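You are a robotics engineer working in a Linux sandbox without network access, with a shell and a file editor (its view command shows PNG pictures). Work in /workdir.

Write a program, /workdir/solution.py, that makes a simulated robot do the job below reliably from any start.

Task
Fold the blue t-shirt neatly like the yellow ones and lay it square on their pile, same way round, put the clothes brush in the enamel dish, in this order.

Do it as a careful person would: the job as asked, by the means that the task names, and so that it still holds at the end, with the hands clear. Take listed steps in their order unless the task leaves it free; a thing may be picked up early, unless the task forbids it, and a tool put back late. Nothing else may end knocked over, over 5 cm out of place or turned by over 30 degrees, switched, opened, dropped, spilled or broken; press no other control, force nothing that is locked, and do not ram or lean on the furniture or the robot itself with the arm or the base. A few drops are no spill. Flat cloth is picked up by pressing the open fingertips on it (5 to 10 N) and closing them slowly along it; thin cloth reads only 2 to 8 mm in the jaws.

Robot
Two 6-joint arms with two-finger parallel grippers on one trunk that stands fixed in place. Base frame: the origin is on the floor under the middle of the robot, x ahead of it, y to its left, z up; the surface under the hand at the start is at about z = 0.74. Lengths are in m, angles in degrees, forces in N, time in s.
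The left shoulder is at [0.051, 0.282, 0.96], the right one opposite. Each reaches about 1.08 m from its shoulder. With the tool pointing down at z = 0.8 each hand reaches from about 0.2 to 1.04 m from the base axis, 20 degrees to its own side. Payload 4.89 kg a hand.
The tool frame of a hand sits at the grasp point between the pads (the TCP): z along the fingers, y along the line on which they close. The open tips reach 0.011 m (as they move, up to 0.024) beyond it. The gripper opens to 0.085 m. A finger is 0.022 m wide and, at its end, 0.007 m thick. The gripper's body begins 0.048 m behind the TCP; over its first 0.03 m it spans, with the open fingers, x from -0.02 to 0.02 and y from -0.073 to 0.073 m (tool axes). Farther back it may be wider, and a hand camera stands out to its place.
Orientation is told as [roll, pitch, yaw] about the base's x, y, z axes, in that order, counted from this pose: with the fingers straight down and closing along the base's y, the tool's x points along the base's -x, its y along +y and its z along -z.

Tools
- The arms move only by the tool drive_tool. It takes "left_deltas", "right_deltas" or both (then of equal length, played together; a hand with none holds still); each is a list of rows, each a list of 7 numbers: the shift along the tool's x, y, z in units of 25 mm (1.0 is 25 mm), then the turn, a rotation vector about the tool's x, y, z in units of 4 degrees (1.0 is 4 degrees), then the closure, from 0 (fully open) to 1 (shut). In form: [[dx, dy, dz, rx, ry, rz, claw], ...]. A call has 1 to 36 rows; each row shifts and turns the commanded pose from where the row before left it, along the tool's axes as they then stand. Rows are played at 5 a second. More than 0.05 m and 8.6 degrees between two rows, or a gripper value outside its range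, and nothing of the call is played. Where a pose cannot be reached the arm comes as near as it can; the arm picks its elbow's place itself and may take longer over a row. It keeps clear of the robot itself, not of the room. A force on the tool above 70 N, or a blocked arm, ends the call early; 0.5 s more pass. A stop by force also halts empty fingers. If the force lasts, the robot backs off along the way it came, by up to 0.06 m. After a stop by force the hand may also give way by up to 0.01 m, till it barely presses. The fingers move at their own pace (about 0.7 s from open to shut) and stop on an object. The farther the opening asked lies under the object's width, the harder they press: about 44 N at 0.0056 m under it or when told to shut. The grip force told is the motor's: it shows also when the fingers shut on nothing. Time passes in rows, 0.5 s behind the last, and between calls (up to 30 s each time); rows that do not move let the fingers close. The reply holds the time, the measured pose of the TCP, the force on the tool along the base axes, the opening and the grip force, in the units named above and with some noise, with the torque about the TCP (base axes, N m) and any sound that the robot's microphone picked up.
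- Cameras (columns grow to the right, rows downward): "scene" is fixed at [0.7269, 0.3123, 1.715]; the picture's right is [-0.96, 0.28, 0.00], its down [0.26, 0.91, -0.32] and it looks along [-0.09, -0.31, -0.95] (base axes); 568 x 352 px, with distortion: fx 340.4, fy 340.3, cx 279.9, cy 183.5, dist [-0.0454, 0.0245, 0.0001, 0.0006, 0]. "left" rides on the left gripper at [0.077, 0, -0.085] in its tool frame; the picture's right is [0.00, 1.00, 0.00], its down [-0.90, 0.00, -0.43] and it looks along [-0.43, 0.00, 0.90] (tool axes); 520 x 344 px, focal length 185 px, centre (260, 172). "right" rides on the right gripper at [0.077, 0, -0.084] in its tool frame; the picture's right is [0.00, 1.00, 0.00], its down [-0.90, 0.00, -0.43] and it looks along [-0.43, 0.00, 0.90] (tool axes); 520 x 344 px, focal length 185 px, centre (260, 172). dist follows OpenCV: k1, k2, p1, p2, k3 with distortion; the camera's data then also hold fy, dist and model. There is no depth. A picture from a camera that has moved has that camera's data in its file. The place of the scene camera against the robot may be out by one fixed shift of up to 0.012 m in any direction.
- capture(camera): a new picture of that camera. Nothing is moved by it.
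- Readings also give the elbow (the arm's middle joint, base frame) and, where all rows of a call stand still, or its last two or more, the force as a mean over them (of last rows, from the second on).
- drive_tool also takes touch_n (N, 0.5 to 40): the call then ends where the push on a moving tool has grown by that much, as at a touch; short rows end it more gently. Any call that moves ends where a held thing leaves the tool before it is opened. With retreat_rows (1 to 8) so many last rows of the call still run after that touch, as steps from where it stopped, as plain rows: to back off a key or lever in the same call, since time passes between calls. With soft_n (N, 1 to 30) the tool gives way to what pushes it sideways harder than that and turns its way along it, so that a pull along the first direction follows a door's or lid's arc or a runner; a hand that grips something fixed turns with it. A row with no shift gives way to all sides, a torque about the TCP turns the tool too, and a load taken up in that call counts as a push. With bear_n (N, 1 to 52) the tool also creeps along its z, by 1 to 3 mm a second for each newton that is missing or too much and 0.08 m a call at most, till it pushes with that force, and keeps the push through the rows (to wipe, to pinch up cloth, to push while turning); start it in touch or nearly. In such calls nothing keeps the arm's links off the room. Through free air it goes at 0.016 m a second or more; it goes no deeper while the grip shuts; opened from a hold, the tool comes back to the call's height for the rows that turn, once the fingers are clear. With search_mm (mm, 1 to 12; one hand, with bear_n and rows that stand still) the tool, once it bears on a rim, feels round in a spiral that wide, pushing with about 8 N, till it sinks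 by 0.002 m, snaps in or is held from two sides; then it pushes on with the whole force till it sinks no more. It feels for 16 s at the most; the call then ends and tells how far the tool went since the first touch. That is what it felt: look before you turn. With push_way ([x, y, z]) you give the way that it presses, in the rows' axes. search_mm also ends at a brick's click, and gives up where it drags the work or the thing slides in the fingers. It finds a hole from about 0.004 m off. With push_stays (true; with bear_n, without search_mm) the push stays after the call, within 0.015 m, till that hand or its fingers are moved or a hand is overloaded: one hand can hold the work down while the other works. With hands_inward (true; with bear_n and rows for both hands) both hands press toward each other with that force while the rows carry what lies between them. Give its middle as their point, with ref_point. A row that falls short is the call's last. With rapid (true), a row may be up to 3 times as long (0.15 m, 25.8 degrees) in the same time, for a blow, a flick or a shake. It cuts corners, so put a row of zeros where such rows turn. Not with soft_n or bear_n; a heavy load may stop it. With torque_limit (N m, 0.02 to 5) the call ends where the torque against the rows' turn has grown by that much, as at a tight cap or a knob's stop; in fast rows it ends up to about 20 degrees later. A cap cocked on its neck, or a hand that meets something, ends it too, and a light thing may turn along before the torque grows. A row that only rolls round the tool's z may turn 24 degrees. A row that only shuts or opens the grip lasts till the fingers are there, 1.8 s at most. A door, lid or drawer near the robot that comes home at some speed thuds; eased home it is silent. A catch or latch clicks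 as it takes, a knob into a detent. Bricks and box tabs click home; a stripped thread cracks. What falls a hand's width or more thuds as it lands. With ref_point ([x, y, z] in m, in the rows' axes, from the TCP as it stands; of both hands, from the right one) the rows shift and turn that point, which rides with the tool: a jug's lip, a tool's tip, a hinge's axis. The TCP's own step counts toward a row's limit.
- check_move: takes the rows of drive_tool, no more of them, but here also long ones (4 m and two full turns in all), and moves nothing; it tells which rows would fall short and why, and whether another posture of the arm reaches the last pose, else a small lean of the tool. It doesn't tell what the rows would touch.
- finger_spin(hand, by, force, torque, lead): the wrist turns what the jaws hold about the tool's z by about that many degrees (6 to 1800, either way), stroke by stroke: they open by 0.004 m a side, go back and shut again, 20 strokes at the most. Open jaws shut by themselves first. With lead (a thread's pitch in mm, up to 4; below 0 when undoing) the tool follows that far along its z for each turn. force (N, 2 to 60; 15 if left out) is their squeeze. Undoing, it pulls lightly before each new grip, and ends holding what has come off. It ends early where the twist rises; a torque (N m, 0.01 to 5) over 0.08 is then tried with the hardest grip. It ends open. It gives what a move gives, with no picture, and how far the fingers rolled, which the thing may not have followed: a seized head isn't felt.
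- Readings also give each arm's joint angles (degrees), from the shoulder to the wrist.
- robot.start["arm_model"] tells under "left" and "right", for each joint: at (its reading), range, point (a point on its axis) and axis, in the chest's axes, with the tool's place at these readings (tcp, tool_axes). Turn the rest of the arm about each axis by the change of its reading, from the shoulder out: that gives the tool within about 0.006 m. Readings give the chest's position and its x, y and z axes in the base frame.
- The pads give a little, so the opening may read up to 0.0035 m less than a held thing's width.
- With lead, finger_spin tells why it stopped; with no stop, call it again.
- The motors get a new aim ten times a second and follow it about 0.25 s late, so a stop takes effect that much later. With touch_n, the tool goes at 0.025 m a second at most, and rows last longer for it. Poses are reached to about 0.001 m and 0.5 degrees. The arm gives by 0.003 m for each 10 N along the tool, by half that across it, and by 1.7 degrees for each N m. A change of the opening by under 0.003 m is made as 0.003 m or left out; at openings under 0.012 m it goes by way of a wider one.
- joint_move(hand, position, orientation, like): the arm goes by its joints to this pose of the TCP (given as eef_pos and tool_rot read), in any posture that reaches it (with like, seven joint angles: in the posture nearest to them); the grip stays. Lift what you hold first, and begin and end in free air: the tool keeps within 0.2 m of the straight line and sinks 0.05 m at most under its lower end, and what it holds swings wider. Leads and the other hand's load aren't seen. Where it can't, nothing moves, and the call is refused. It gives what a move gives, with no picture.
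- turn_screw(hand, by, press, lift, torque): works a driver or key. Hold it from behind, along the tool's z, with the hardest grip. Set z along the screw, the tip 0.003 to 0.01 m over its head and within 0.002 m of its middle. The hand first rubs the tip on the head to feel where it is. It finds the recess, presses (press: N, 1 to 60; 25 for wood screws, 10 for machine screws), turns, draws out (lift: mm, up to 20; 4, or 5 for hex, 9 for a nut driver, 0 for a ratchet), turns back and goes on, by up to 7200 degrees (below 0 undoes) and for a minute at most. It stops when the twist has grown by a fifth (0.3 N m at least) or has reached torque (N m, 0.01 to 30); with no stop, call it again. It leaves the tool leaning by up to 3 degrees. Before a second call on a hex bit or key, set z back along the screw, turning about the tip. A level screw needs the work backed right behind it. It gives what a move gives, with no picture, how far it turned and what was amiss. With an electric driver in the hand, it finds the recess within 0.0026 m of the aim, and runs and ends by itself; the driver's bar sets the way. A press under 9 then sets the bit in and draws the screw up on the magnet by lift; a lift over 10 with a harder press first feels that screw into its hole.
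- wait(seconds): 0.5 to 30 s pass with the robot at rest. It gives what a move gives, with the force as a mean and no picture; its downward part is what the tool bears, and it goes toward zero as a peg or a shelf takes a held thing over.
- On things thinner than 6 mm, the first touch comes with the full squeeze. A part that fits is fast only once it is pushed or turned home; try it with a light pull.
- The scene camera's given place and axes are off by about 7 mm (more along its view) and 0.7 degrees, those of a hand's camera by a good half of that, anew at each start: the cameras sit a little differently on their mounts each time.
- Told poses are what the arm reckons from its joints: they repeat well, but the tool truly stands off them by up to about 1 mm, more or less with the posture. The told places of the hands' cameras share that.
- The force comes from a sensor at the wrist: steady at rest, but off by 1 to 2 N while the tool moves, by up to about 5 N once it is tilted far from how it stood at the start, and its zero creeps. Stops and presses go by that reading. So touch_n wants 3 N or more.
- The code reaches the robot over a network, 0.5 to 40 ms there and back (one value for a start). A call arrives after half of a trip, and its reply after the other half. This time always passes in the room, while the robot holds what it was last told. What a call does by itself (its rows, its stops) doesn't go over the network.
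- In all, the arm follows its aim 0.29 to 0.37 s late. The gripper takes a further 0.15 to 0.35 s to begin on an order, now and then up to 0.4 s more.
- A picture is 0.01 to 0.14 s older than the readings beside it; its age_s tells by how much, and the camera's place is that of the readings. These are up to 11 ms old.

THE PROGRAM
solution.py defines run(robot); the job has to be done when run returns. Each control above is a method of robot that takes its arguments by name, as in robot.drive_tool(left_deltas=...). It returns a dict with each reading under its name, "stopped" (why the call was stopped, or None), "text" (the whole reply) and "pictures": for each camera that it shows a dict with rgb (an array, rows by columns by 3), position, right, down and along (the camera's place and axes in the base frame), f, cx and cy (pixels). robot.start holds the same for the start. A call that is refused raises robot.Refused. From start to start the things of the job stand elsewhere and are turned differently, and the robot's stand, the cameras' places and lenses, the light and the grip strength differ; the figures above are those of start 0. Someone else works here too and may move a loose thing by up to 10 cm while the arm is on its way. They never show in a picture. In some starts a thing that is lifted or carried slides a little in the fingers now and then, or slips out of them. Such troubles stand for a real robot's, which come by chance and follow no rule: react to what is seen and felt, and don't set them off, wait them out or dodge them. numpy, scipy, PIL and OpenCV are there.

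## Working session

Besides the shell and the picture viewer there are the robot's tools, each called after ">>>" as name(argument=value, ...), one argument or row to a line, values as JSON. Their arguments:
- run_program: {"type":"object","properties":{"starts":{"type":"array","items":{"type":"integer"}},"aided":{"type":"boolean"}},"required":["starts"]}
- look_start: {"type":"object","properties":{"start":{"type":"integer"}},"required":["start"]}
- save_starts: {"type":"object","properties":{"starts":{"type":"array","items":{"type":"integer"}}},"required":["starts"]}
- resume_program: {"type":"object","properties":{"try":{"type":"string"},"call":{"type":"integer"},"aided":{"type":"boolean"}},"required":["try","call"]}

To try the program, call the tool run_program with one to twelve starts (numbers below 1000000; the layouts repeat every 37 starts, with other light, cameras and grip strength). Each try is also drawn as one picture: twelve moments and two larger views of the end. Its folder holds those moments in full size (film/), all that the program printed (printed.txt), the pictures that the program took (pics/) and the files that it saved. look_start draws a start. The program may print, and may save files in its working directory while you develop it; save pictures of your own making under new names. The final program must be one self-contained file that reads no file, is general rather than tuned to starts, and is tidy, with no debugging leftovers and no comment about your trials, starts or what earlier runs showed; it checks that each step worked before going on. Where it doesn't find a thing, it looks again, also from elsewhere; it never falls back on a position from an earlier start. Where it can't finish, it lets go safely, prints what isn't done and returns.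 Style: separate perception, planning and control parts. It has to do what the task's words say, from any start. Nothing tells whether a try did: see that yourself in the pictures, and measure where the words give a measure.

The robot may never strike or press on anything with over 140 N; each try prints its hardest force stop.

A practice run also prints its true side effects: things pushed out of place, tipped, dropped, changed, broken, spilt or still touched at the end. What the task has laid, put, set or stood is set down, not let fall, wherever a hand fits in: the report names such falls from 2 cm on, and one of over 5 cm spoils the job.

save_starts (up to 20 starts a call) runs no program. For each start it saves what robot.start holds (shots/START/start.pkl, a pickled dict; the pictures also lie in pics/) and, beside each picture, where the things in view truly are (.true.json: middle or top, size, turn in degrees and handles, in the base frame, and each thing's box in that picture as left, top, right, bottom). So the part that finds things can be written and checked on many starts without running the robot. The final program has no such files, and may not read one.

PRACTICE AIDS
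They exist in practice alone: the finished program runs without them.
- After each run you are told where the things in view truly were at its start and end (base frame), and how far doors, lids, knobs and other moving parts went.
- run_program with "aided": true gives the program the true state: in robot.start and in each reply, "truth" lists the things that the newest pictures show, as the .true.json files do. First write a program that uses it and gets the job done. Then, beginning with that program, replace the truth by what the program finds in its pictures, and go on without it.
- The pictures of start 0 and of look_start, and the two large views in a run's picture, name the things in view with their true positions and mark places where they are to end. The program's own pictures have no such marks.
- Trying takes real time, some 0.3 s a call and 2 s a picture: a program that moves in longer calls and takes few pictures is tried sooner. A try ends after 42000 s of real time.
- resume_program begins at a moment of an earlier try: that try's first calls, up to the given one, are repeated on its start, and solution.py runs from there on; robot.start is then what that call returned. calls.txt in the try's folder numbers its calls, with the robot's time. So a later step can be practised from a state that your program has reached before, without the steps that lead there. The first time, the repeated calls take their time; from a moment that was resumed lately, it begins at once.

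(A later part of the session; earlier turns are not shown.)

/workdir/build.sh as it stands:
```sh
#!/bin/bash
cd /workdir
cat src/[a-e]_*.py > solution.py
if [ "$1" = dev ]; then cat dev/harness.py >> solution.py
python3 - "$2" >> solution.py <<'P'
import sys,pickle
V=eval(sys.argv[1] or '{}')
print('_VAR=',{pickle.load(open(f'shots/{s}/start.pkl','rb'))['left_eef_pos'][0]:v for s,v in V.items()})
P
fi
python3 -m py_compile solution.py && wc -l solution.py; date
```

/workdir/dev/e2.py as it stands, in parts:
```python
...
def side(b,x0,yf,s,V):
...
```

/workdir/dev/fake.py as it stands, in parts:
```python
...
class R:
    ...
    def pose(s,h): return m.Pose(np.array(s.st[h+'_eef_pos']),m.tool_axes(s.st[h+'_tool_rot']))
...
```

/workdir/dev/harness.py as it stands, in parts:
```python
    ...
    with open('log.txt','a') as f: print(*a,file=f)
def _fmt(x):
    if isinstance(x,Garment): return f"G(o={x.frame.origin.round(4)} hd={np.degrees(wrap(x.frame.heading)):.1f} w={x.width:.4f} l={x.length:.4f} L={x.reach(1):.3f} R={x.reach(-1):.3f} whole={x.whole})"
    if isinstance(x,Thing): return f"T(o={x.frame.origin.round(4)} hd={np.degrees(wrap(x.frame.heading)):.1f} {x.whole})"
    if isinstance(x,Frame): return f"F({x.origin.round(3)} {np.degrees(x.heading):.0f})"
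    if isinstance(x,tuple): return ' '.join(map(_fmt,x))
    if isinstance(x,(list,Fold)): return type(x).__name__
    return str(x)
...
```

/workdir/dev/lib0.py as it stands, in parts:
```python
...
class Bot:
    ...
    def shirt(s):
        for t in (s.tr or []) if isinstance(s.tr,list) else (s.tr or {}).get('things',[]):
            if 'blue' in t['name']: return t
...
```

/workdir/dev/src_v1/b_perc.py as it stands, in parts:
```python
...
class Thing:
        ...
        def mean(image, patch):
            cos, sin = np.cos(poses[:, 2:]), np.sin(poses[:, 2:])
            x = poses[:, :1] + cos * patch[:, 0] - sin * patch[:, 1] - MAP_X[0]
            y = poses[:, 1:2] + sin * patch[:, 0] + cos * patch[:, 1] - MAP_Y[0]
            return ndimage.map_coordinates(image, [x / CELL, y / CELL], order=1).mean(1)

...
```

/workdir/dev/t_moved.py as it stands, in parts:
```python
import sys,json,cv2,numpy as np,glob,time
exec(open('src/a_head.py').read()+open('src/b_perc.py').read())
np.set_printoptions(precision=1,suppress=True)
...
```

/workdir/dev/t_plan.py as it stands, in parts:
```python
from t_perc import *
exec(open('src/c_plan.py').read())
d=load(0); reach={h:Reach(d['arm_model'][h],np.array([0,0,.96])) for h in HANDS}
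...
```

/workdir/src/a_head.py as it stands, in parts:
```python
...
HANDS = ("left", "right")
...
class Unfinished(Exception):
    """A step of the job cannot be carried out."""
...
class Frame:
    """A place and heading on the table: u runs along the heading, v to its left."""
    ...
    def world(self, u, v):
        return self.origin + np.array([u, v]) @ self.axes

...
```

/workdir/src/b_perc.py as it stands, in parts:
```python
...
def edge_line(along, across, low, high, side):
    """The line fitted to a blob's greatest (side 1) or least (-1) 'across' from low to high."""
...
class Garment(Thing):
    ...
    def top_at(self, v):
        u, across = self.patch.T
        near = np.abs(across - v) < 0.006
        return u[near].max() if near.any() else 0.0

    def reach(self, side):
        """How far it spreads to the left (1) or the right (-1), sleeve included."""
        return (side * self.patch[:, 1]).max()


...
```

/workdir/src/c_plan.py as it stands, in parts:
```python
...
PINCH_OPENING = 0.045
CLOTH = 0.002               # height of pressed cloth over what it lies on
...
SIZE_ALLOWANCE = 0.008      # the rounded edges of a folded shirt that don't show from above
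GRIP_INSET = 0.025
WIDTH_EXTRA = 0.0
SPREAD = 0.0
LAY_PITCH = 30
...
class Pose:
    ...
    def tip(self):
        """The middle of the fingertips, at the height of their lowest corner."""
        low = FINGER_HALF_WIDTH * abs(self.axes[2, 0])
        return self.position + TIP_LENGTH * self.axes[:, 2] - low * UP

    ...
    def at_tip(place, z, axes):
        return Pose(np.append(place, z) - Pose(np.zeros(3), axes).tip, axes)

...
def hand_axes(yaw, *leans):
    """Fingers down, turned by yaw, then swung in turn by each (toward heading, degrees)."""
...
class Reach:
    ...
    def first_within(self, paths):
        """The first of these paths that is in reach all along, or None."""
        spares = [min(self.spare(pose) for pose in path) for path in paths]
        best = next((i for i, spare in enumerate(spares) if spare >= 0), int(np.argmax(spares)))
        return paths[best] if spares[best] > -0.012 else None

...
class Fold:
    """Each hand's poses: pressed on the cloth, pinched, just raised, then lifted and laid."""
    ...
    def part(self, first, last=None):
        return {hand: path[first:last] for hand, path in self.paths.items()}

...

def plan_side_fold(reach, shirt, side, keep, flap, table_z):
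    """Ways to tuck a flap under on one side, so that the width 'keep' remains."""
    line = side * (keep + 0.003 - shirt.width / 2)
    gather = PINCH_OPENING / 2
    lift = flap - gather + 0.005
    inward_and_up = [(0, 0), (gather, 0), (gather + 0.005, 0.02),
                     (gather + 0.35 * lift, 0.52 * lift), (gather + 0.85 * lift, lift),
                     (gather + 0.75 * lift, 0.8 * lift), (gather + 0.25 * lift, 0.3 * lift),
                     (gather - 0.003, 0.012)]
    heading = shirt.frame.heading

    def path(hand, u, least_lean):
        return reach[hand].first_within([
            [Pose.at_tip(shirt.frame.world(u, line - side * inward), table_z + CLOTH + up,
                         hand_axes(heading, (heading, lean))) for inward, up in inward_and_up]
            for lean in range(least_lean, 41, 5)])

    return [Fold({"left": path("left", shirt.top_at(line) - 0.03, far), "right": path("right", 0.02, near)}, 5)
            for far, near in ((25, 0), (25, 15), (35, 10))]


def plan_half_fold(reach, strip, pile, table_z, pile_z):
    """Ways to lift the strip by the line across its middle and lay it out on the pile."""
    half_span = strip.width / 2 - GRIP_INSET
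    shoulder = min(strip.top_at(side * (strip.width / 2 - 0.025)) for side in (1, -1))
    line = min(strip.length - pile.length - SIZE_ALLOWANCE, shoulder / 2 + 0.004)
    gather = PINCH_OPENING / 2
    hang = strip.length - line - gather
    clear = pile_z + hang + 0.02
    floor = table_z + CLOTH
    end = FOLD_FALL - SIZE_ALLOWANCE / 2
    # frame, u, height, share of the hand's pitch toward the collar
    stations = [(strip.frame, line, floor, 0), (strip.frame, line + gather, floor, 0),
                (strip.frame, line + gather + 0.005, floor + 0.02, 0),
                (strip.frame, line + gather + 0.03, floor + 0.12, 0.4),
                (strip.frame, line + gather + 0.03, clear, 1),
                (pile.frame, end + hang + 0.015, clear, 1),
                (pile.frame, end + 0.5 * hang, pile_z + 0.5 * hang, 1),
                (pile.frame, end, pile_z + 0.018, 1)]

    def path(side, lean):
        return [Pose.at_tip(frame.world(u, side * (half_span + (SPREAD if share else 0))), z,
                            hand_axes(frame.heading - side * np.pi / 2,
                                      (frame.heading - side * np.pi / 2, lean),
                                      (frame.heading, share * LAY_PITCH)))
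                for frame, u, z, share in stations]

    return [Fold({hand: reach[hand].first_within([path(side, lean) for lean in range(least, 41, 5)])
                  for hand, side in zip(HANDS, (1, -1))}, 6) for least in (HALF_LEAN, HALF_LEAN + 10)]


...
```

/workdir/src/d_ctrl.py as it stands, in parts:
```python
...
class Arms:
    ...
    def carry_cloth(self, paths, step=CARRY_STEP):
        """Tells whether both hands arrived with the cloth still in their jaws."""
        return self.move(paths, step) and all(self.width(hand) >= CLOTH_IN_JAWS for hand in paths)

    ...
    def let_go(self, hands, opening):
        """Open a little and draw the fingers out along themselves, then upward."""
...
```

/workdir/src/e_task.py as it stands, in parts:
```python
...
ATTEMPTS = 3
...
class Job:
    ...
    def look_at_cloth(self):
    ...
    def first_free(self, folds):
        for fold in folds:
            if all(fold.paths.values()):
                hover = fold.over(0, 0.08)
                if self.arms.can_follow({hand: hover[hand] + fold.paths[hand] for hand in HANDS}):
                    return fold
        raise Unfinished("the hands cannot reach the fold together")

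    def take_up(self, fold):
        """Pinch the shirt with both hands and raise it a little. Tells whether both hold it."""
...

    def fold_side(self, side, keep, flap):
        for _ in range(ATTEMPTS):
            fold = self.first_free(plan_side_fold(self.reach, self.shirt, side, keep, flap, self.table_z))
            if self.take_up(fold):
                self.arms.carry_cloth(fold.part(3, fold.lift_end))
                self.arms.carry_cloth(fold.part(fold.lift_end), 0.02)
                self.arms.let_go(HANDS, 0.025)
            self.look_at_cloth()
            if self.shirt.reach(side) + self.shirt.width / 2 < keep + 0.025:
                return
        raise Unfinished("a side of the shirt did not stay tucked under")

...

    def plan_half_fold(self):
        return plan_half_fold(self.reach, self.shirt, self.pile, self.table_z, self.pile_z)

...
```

```bash
cd /workdir && python3 - <<'E'
import re
p='src/b_perc.py'; s=open(p).read()
s=s.replace('''    def reach(self, side):
        """How far it spreads to the left (1) or the right (-1), sleeve included."""
        return (side * self.patch[:, 1]).max()
''','''    def edge(self, side, share):
        """The left (1) or right (-1) edge as a line v(u), fitted over that share of the length."""
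        return np.poly1d(edge_line(*self.patch.T, 0.12 * self.length, share * self.length, side))

    def beyond(self, line, side):
        """How far it spreads past a line v(u) on that side."""
        u, v = self.patch.T
        return (side * (v - line(u))).max()
''')
open(p,'w').write(s)
p='src/c_plan.py'; s=open(p).read()
a=s.index('def plan_side_fold'); b=s.index('def plan_half_fold')
s=s[:a]+'''def strip_half_width(shirt, pile):
    """Half the strip's width along its length. It tapers, as hanging sleeves widen the collar end."""
    half = (pile.width + SIZE_ALLOWANCE) / 2
    return np.poly1d([-TAPER / shirt.length, half + HEM_EXTRA])


def plan_side_fold(reach, shirt, side, line, flap, table_z):
    """Ways to tuck under what lies beyond the line v(u) on one side; the flap is that long."""
    gather = PINCH_OPENING / 2
    lift = flap - gather + 0.005
    drag = DRAG[side]
    down = {'old': [(0.75, 0.8), (0.25, 0.3)], 'new': [(0.82, 0.75), (0.42, 0.3), (0.16, 0.12)]}[TUCK]
    inward_and_up = [(0, 0), (gather, 0), (gather + 0.005, 0.02),
                     (gather + 0.35 * lift, 0.52 * lift), (gather + 0.85 * lift, lift),
                     *[(gather + a * lift, h * lift) for a, h in down],
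                     (gather - 0.003 - drag, 0.012)]
    heading = shirt.frame.heading + np.arctan(line[1])

    def path(hand, u, least_lean):
        frame = Frame(shirt.frame.world(u, line(u) + side * 0.003), heading)
        return reach[hand].first_within([
            [Pose.at_tip(frame.world(0, -side * inward), table_z + CLOTH + up,
                         hand_axes(heading, (heading, lean))) for inward, up in inward_and_up]
            for lean in range(least_lean, 41, 5)])

    shoulder = shirt.top_at(line(shirt.length) + side * 0.01) - 0.03
    return [Fold({"left": path("left", shoulder, far), "right": path("right", 0.02, near)}, 5)
            for far, near in ((25, 0), (25, 15), (35, 10))]


'''+s[b:]
s=s.replace('''GRIP_INSET = 0.025
WIDTH_EXTRA = 0.0
''','''GRIP_INSET = 0.05
HEM_EXTRA = 0.005
TAPER = 0.025
TUCK = 'new'
DRAG = {1: 0, -1: 0}
''')
s=s.replace('''    half_span = strip.width / 2 - GRIP_INSET
    shoulder = min(strip.top_at(side * (strip.width / 2 - 0.025)) for side in (1, -1))
    line = min(strip.length - pile.length - SIZE_ALLOWANCE, shoulder / 2 + 0.004)
''','''    edges = {side: strip.edge(side, 0.9) for side in (1, -1)}
    shoulder = min(strip.top_at(edges[side](strip.length) - side * 0.012) for side in edges)
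    line = min(strip.length - pile.length - SIZE_ALLOWANCE, shoulder / 2 + 0.004)
    half_span = (edges[1] - edges[-1])(line) / 2 - GRIP_INSET
    middle = (edges[1] + edges[-1]) / 2
    lying = Frame(strip.frame.world(0, middle(0)), strip.frame.heading + np.arctan(middle[1]))
''')
s=s.replace('''    stations = [(strip.frame, line, floor, 0), (strip.frame, line + gather, floor, 0),
                (strip.frame, line + gather + 0.005, floor + 0.02, 0),
                (strip.frame, line + gather + 0.03, floor + 0.12, 0.4),
                (strip.frame, line + gather + 0.03, clear, 1),''','''    stations = [(lying, line, floor, 0), (lying, line + gather, floor, 0),
                (lying, line + gather + 0.005, floor + 0.02, 0),
                (lying, line + gather + 0.03, floor + 0.12, 0.4),
                (lying, line + gather + 0.03, clear, 1),''')
open(p,'w').write(s)
p='src/e_task.py'; s=open(p).read()
a=s.index('    def fold_side('); b=s.index('    def plan_half_fold')
s=s[:a]+'''    def fold_side(self, side, keep, straight, flap):
        """Tuck one side under, leaving the width keep(u) from the other side's straight edge."""
        def line():
            return self.shirt.edge(-side, straight) + side * keep

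        for _ in range(ATTEMPTS):
            fold = self.first_free(plan_side_fold(self.reach, self.shirt, side, line(), flap, self.table_z))
            if self.take_up(fold):
                self.arms.carry_cloth(fold.part(3, fold.lift_end))
                self.arms.carry_cloth(fold.part(fold.lift_end), 0.02)
                self.arms.let_go(HANDS, 0.025)
            self.look_at_cloth()
            if self.shirt.beyond(line(), side) < 0.028:
                return
        raise Unfinished("a side of the shirt did not stay tucked under")

    def fold_sides(self):
        half = strip_half_width(self.shirt, self.pile)
        flap = max(self.shirt.beyond(side * half, side) for side in (1, -1))
        self.fold_side(-1, half + self.shirt.width / 2, 0.5, flap)
        self.fold_side(1, 2 * half, 0.9, flap)

'''+s[b:]
open(p,'w').write(s)
p='dev/harness.py'; s=open(p).read()
s=s.replace('''L={x.reach(1):.3f} R={x.reach(-1):.3f} whole={x.whole})"''','''ws={_widths(x)} whole={x.whole})"''')
s=s.replace('def _fmt(x):','''def _widths(x):
    p=x.patch; return [int(1e3*np.ptp(p[abs(p[:,0]-u*x.length)<.004,1])) for u in (.08,.3,.5,.7,.88)]
def _fmt(x):''')
open(p,'w').write(s)
E
sed -n 1,200p dev/fake.py | head -150
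```

```text
# toy world that only checks the program's logic: flat polygons, kinematic arms. fake.py START [event ...]
import sys,pickle,numpy as np,os,json,cv2,types
from scipy.spatial.transform import Rotation as Ro
N=int(sys.argv[1]); EV=set(sys.argv[2:])
os.makedirs('/tmp/fk',exist_ok=True); os.chdir('/tmp/fk'); open('log.txt','w')
m=types.ModuleType('sol'); sys.modules['sol']=m; exec(open('/workdir/solution.py').read(),m.__dict__)
def T(name):
    for c in ('scene','left','right'):
        r=[t for t in json.load(open(f'/workdir/shots/{N}/pics/000_{c}.true.json'))['things'] if name in t['name']]
        if r: return sorted(r,key=lambda t:-t.get('centre',[0,0,0])[2])[0]
def place(P,o,a): c,s=np.cos(a),np.sin(a); return np.array(P)@np.array([[c,s],[-s,c]])+o
def box(l,w): return [(-l/2,-w/2),(l/2,-w/2),(l/2,w/2),(-l/2,w/2)]
def sym(P): return P+[(u,-v) for u,v in P[::-1]]
FOLDED=sym([(-.109,.089),(.085,.089),(.109,.05),(.095,.02)])
class R:
    class Refused(Exception): pass
    def __init__(s):
        s.start=pickle.load(open(f'/workdir/shots/{N}/start.pkl','rb')); s.st=dict(s.start); s.st['stopped']=None
        s.shirt=place(sym([(0,.166),(.28,.166),(.26,.2),(.346,.255),(.41,.166),(.44,.055),(.432,.02)]),np.mean(T('blue')['own_corners'][:2],0)[:2],0); s.sz=.743
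        t=T('yellow'); s.pile=[np.array(t['centre'][:2]),np.radians(t['yaw']+90)]
        t=T('dish'); s.dish=np.array(t.get('top',t.get('centre'))[:2]); t=T('brush'); s.brush=[np.array(t['centre'][:2]),np.radians(t['yaw']+90)]
        s.held=None; s.cloth={}; s.tipped=False; s.nfold=0
    def ev(s,k):
        if k in EV: EV.remove(k); print('EVENT',k,s.st['clock']); return True
    def capture(s,camera):
        p=dict(s.start['pictures'][camera])
        if camera!='scene':
            A0=m.tool_axes(s.start[camera+'_tool_rot']); A=m.tool_axes(s.st[camera+'_tool_rot']); Q=A@A0.T
            p['position']=np.array(s.st[camera+'_eef_pos'])+Q@(np.array(p['position'])-s.start[camera+'_eef_pos'])
            for k in('right','down','along'): p[k]=Q@np.array(p[k])
        v=m.View(p,camera!='scene'); H,W=p['rgb'].shape[:2]; X,Y=np.meshgrid(np.arange(W)+.5,np.arange(H)+.5)
        d=np.stack([(X-v.centre[0])/v.focal[0],(Y-v.centre[1])/v.focal[1],np.ones_like(X)],-1)@v.axes
        im=np.full((H,W,3),(70,80,85),np.uint8)
        def draw(P,z,col):
            M=np.zeros((1500,2200),np.uint8); cv2.fillPoly(M,[np.round((np.array(P)[:,::-1]+[1,0])*1000).astype(np.int32)],1)
            q=v.position+d*((z-v.position[2])/np.minimum(d[...,2:],-1e-6)); im[cv2.remap(M,((q[...,1]+1)*1000).astype('f4'),(q[...,0]*1000).astype('f4'),0)>0]=col
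        draw([(.515,-.46),(1.4,-.46),(1.4,1.1),(.515,1.1)],.74,(150,105,72))
        L=[(place(box(.14,.14),s.dish,0),.76,(200,198,192)),(place(FOLDED,*s.pile),.771,(170,145,35))]
        if not(len(s.cloth)==2 and s.pose('left').tip[2]>.8): L.append((s.shirt,s.sz,(40,90,155)))
        if s.tipped: L+=[(place(box(.09,.03),*s.brush),.773,(30,26,24)),(place(np.array(box(.09,.016))+[0,.007],*s.brush),.774,(180,136,92))]
        elif not s.held: L.append((place(box(.09,.034),*s.brush),.768,(180,136,92)))
        for l in sorted(L,key=lambda l:l[1]): draw(*l)
        im[v.free<.5]=(20,20,20)
        p['rgb']=np.clip(cv2.GaussianBlur(im,(0,0),.6)+np.random.randn(H,W,3)*1.5,0,255).astype(np.uint8); cv2.imwrite(camera+'.png',p['rgb'][...,::-1])
        return {**s.st,'pictures':{camera:p}}
    def pose(s,h): return m.Pose(np.array(s.st[h+'_eef_pos']),m.tool_axes(s.st[h+'_tool_rot']))
    def check_move(s,**k): return {'text':'every row is in reach'}
    def drive_tool(s,**k):
        st=s.st=dict(s.st); st['stopped']=None; st['text']=''; n=0
        assert len({len(k[a]) for a in k if a.endswith('deltas')})==1
        for h in('left','right'):
            rows=k.get(h+'_deltas')
            if not rows: continue
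            n=len(rows); assert n<=36
            p=np.array(st[h+'_eef_pos']); A=m.tool_axes(st[h+'_tool_rot']); rc=m.Reach(s.start['arm_model'][h],np.array(s.start['chest position']))
            for r in rows:
                assert np.linalg.norm(r[:3])<=2 and np.linalg.norm(r[3:6])<=2.15 and 0<=r[6]<=1,r
                p=p+A@np.array(r[:3])*.025; A=A@Ro.from_rotvec(np.array(r[3:6])*4,degrees=True).as_matrix(); tip=m.Pose(p,A).tip; w=(1-r[6])*0.0852
                if rc.spare(m.Pose(p,A))<-.013: print('OUT OF REACH',h,p.round(2))
                onpile=np.abs(m.Frame(*s.pile).local(tip[:2])/[.115,.095]).max()<1
                floor=.781 if onpile else .744 if np.abs(tip[:2]-s.dish).max()<.07 else .74
                if tip[2]<floor+(.003 if s.held==h else 0):
                    if 'touch_n' in k: st['stopped']='touch'; break
                    if tip[2]<floor-.003: print('CRASH',h,tip.round(3))
                if s.held!=h and np.linalg.norm(tip-[*s.brush[0],.76])<.13:
                    if s.ev('movebrush'): s.brush=[s.brush[0]+[.05,.06],s.brush[1]+.4]
                    if s.ev('brushonshirt'): s.brush=[s.brush[0]+[0,-.09],s.brush[1]]
                if s.held==h and np.linalg.norm(tip[:2]-s.dish)<.1 and s.ev('movedish'): s.dish=s.dish+[.06,.07]
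                if s.cloth and np.linalg.norm(tip[:2]-s.pile[0])<.2 and tip[2]>.95 and s.ev('movepile'): s.pile=[s.pile[0]+[.02,.07],s.pile[1]+.15]
                if not s.cloth and h=='left' and tip[2]<.85 and s.ev('moveshirt'): s.shirt=s.shirt+[.02,.04]
                if s.held==h:
                    s.brush=[tip[:2],np.arctan2(-A[0,1],A[1,1])]
                    if w>.04: s.held=None
                    elif tip[2]>.77 and tip[0]>.78 and (s.ev('slip') or (s.ev('tip') and not setattr(s,'tipped',True))): s.held=None; st['stopped']='left the tool'; break
                elif w<.03 and tip[2]<.765 and np.linalg.norm(tip[:2]-s.brush[0])<.02 and abs(m.wrap(np.arctan2(-A[0,1],A[1,1])-s.brush[1],np.pi))<.3 and st[h+'_grip_width']>.05: s.held=h
                if 'bear_n' in k and w<.002 and h not in s.cloth and r is rows[-1] and not s.ev('miss'): s.cloth[h]=[tip,0]
                if h in s.cloth:
                    s.cloth[h][1]=max(s.cloth[h][1],tip[2])
                    if w>.02:
                        t0,top=s.cloth.pop(h)
                        if h=='right' and top>.85:
                            if onpile: a=np.arctan2(A[1,1],A[0,1]); a=m.wrap(a,np.pi); s.shirt=place(np.array(FOLDED)*1.03+[.1,abs(s.pose('left').tip[1]-tip[1])/2],tip[:2],a); s.sz=.796
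                            elif tip[1]<s.shirt[:,1].mean(): s.shirt[:,1]=np.maximum(s.shirt[:,1],tip[1]-.016)
                            else: s.shirt[:,1]=np.minimum(s.shirt[:,1],tip[1]+.016)
            st[h+'_eef_pos']=p.round(4).tolist(); st[h+'_tool_rot']=Ro.from_matrix(A@m.TOOL_DOWN).as_euler('xyz',degrees=True).round(1).tolist()
            st[h+'_grip_width']=round(max(.034 if s.held==h else 0.004 if h in s.cloth else 0,w),4)
        st['clock']=round(st['clock']+0.5+0.2*n,1); return st
m.mount_offset=lambda *a:None
r=R(); m.run(r); print(N,'t',r.st['clock'],'brush-dish',(r.brush[0]-r.dish).round(3),'shirt-pile',((r.shirt.max(0)+r.shirt.min(0))/2-r.pile[0]).round(3),'unused',EV)
```

```bash
cd /workdir && python3 - <<'E'
p='dev/fake.py'; s=open(p).read()
s=s.replace("""                            elif tip[1]<s.shirt[:,1].mean(): s.shirt[:,1]=np.maximum(s.shirt[:,1],tip[1]-.016)
                            else: s.shirt[:,1]=np.minimum(s.shirt[:,1],tip[1]+.016)""","""                            else:
                                o=s.pose('left').tip; P=np.vstack([np.linspace(a,b,8,endpoint=False) for a,b in zip(s.shirt,np.roll(s.shirt,-1,0))]); ln=tip[1]+(P[:,0]-tip[0])*(o[1]-tip[1])/(o[0]-tip[0])
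                                P[:,1]=np.maximum(P[:,1],ln-.016) if tip[1]<s.shirt[:,1].mean() else np.minimum(P[:,1],ln+.016); s.shirt=P""")
open(p,'w').write(s)
E
./build.sh dev && for s in 8 2 19; do python3 dev/fake.py $s; grep "== look\|Error\|Unfin" /tmp/fk/log.txt | cut -c1-130; done
```

```text
1109 solution.py
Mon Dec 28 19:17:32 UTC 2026
{}
packet overhang [-2. -2. -3. -2.] widths [184, 184, 184, 184, 184]
8 t 106.2 brush-dish [0. 0.] shirt-pile [ 0.002 -0.001] unused set()
== look (call 4) G(o=[0.545  0.1403] hd=-0.1 w=0.3334 l=0.4388 ws=[332, 331, 330, 462, 401] whole=False) G(o=[ 0.5509 -0.241 ] hd=
== look (call 21) G(o=[0.545  0.1735] hd=1.7 w=0.2596 l=0.4379 ws=[262, 258, 250, 308, 290] whole=True) G(o=[ 0.551  -0.2409] hd=0
== look (call 35) G(o=[0.545  0.1404] hd=-0.1 w=0.1857 l=0.4389 ws=[192, 180, 172, 159, 154] whole=True) G(o=[ 0.5509 -0.241 ] hd=
{}
packet overhang [-3. -2. -2. -1.] widths [183, 184, 184, 183, 183]
2 t 107.4 brush-dish [-0.  0.] shirt-pile [0.    0.001] unused set()
== look (call 4) G(o=[0.545  0.2401] hd=-0.0 w=0.3329 l=0.4370 ws=[332, 332, 331, 462, 407] whole=True) G(o=[ 0.5494 -0.1135] hd=-
== look (call 21) G(o=[0.545  0.2747] hd=1.3 w=0.2585 l=0.4376 ws=[262, 256, 252, 308, 284] whole=True) G(o=[ 0.5495 -0.1135] hd=-
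== look (call 35) G(o=[0.545  0.2411] hd=-0.2 w=0.1856 l=0.4392 ws=[194, 182, 172, 163, 153] whole=True) G(o=[ 0.5495 -0.1136] hd=
{}
packet overhang [-3. -2. -2. -2.] widths [184, 184, 182, 182, 183]
19 t 104.6 brush-dish [-0.  0.] shirt-pile [ 0.    -0.001] unused set()
== look (call 4) G(o=[0.595  0.1403] hd=-0.1 w=0.3332 l=0.4380 ws=[332, 332, 332, 462, 405] whole=False) G(o=[ 0.6003 -0.2346] hd=
== look (call 21) G(o=[0.595  0.1739] hd=1.6 w=0.2596 l=0.4374 ws=[262, 256, 252, 310, 288] whole=True) G(o=[ 0.6004 -0.2345] hd=5
== look (call 35) G(o=[0.595  0.1407] hd=-0.2 w=0.1853 l=0.4391 ws=[192, 180, 170, 162, 154] whole=True) G(o=[ 0.6004 -0.2345] hd=
```

```bash
cd /workdir && ./build.sh dev "{0:dict(GRIP_INSET=.05),31:dict(GRIP_INSET=.04),11:dict(GRIP_INSET=.05,DRAG={1:0,-1:.03}),2:dict(GRIP_INSET=.05,DRAG={1:.02,-1:.04}),25:dict(TAPER=.016,HEM_EXTRA=0,DRAG={1:0,-1:.04}),19:dict(TAPER=.016,HEM_EXTRA=0),1:dict(TAPER=.033,HEM_EXTRA=.008),7:dict(TUCK='old'),8:dict(GRIP_INSET=.03,DRAG={1:.02,-1:.02}),9:dict(LAY_PITCH=10),10:dict(LAY_PITCH=45,SPREAD=-.005),15:dict(TAPER=.02,HEM_EXTRA=.002,GRIP_INSET=.055,DRAG={1:.01,-1:.03})}"
```

```text
1109 solution.py
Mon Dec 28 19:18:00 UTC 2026
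```

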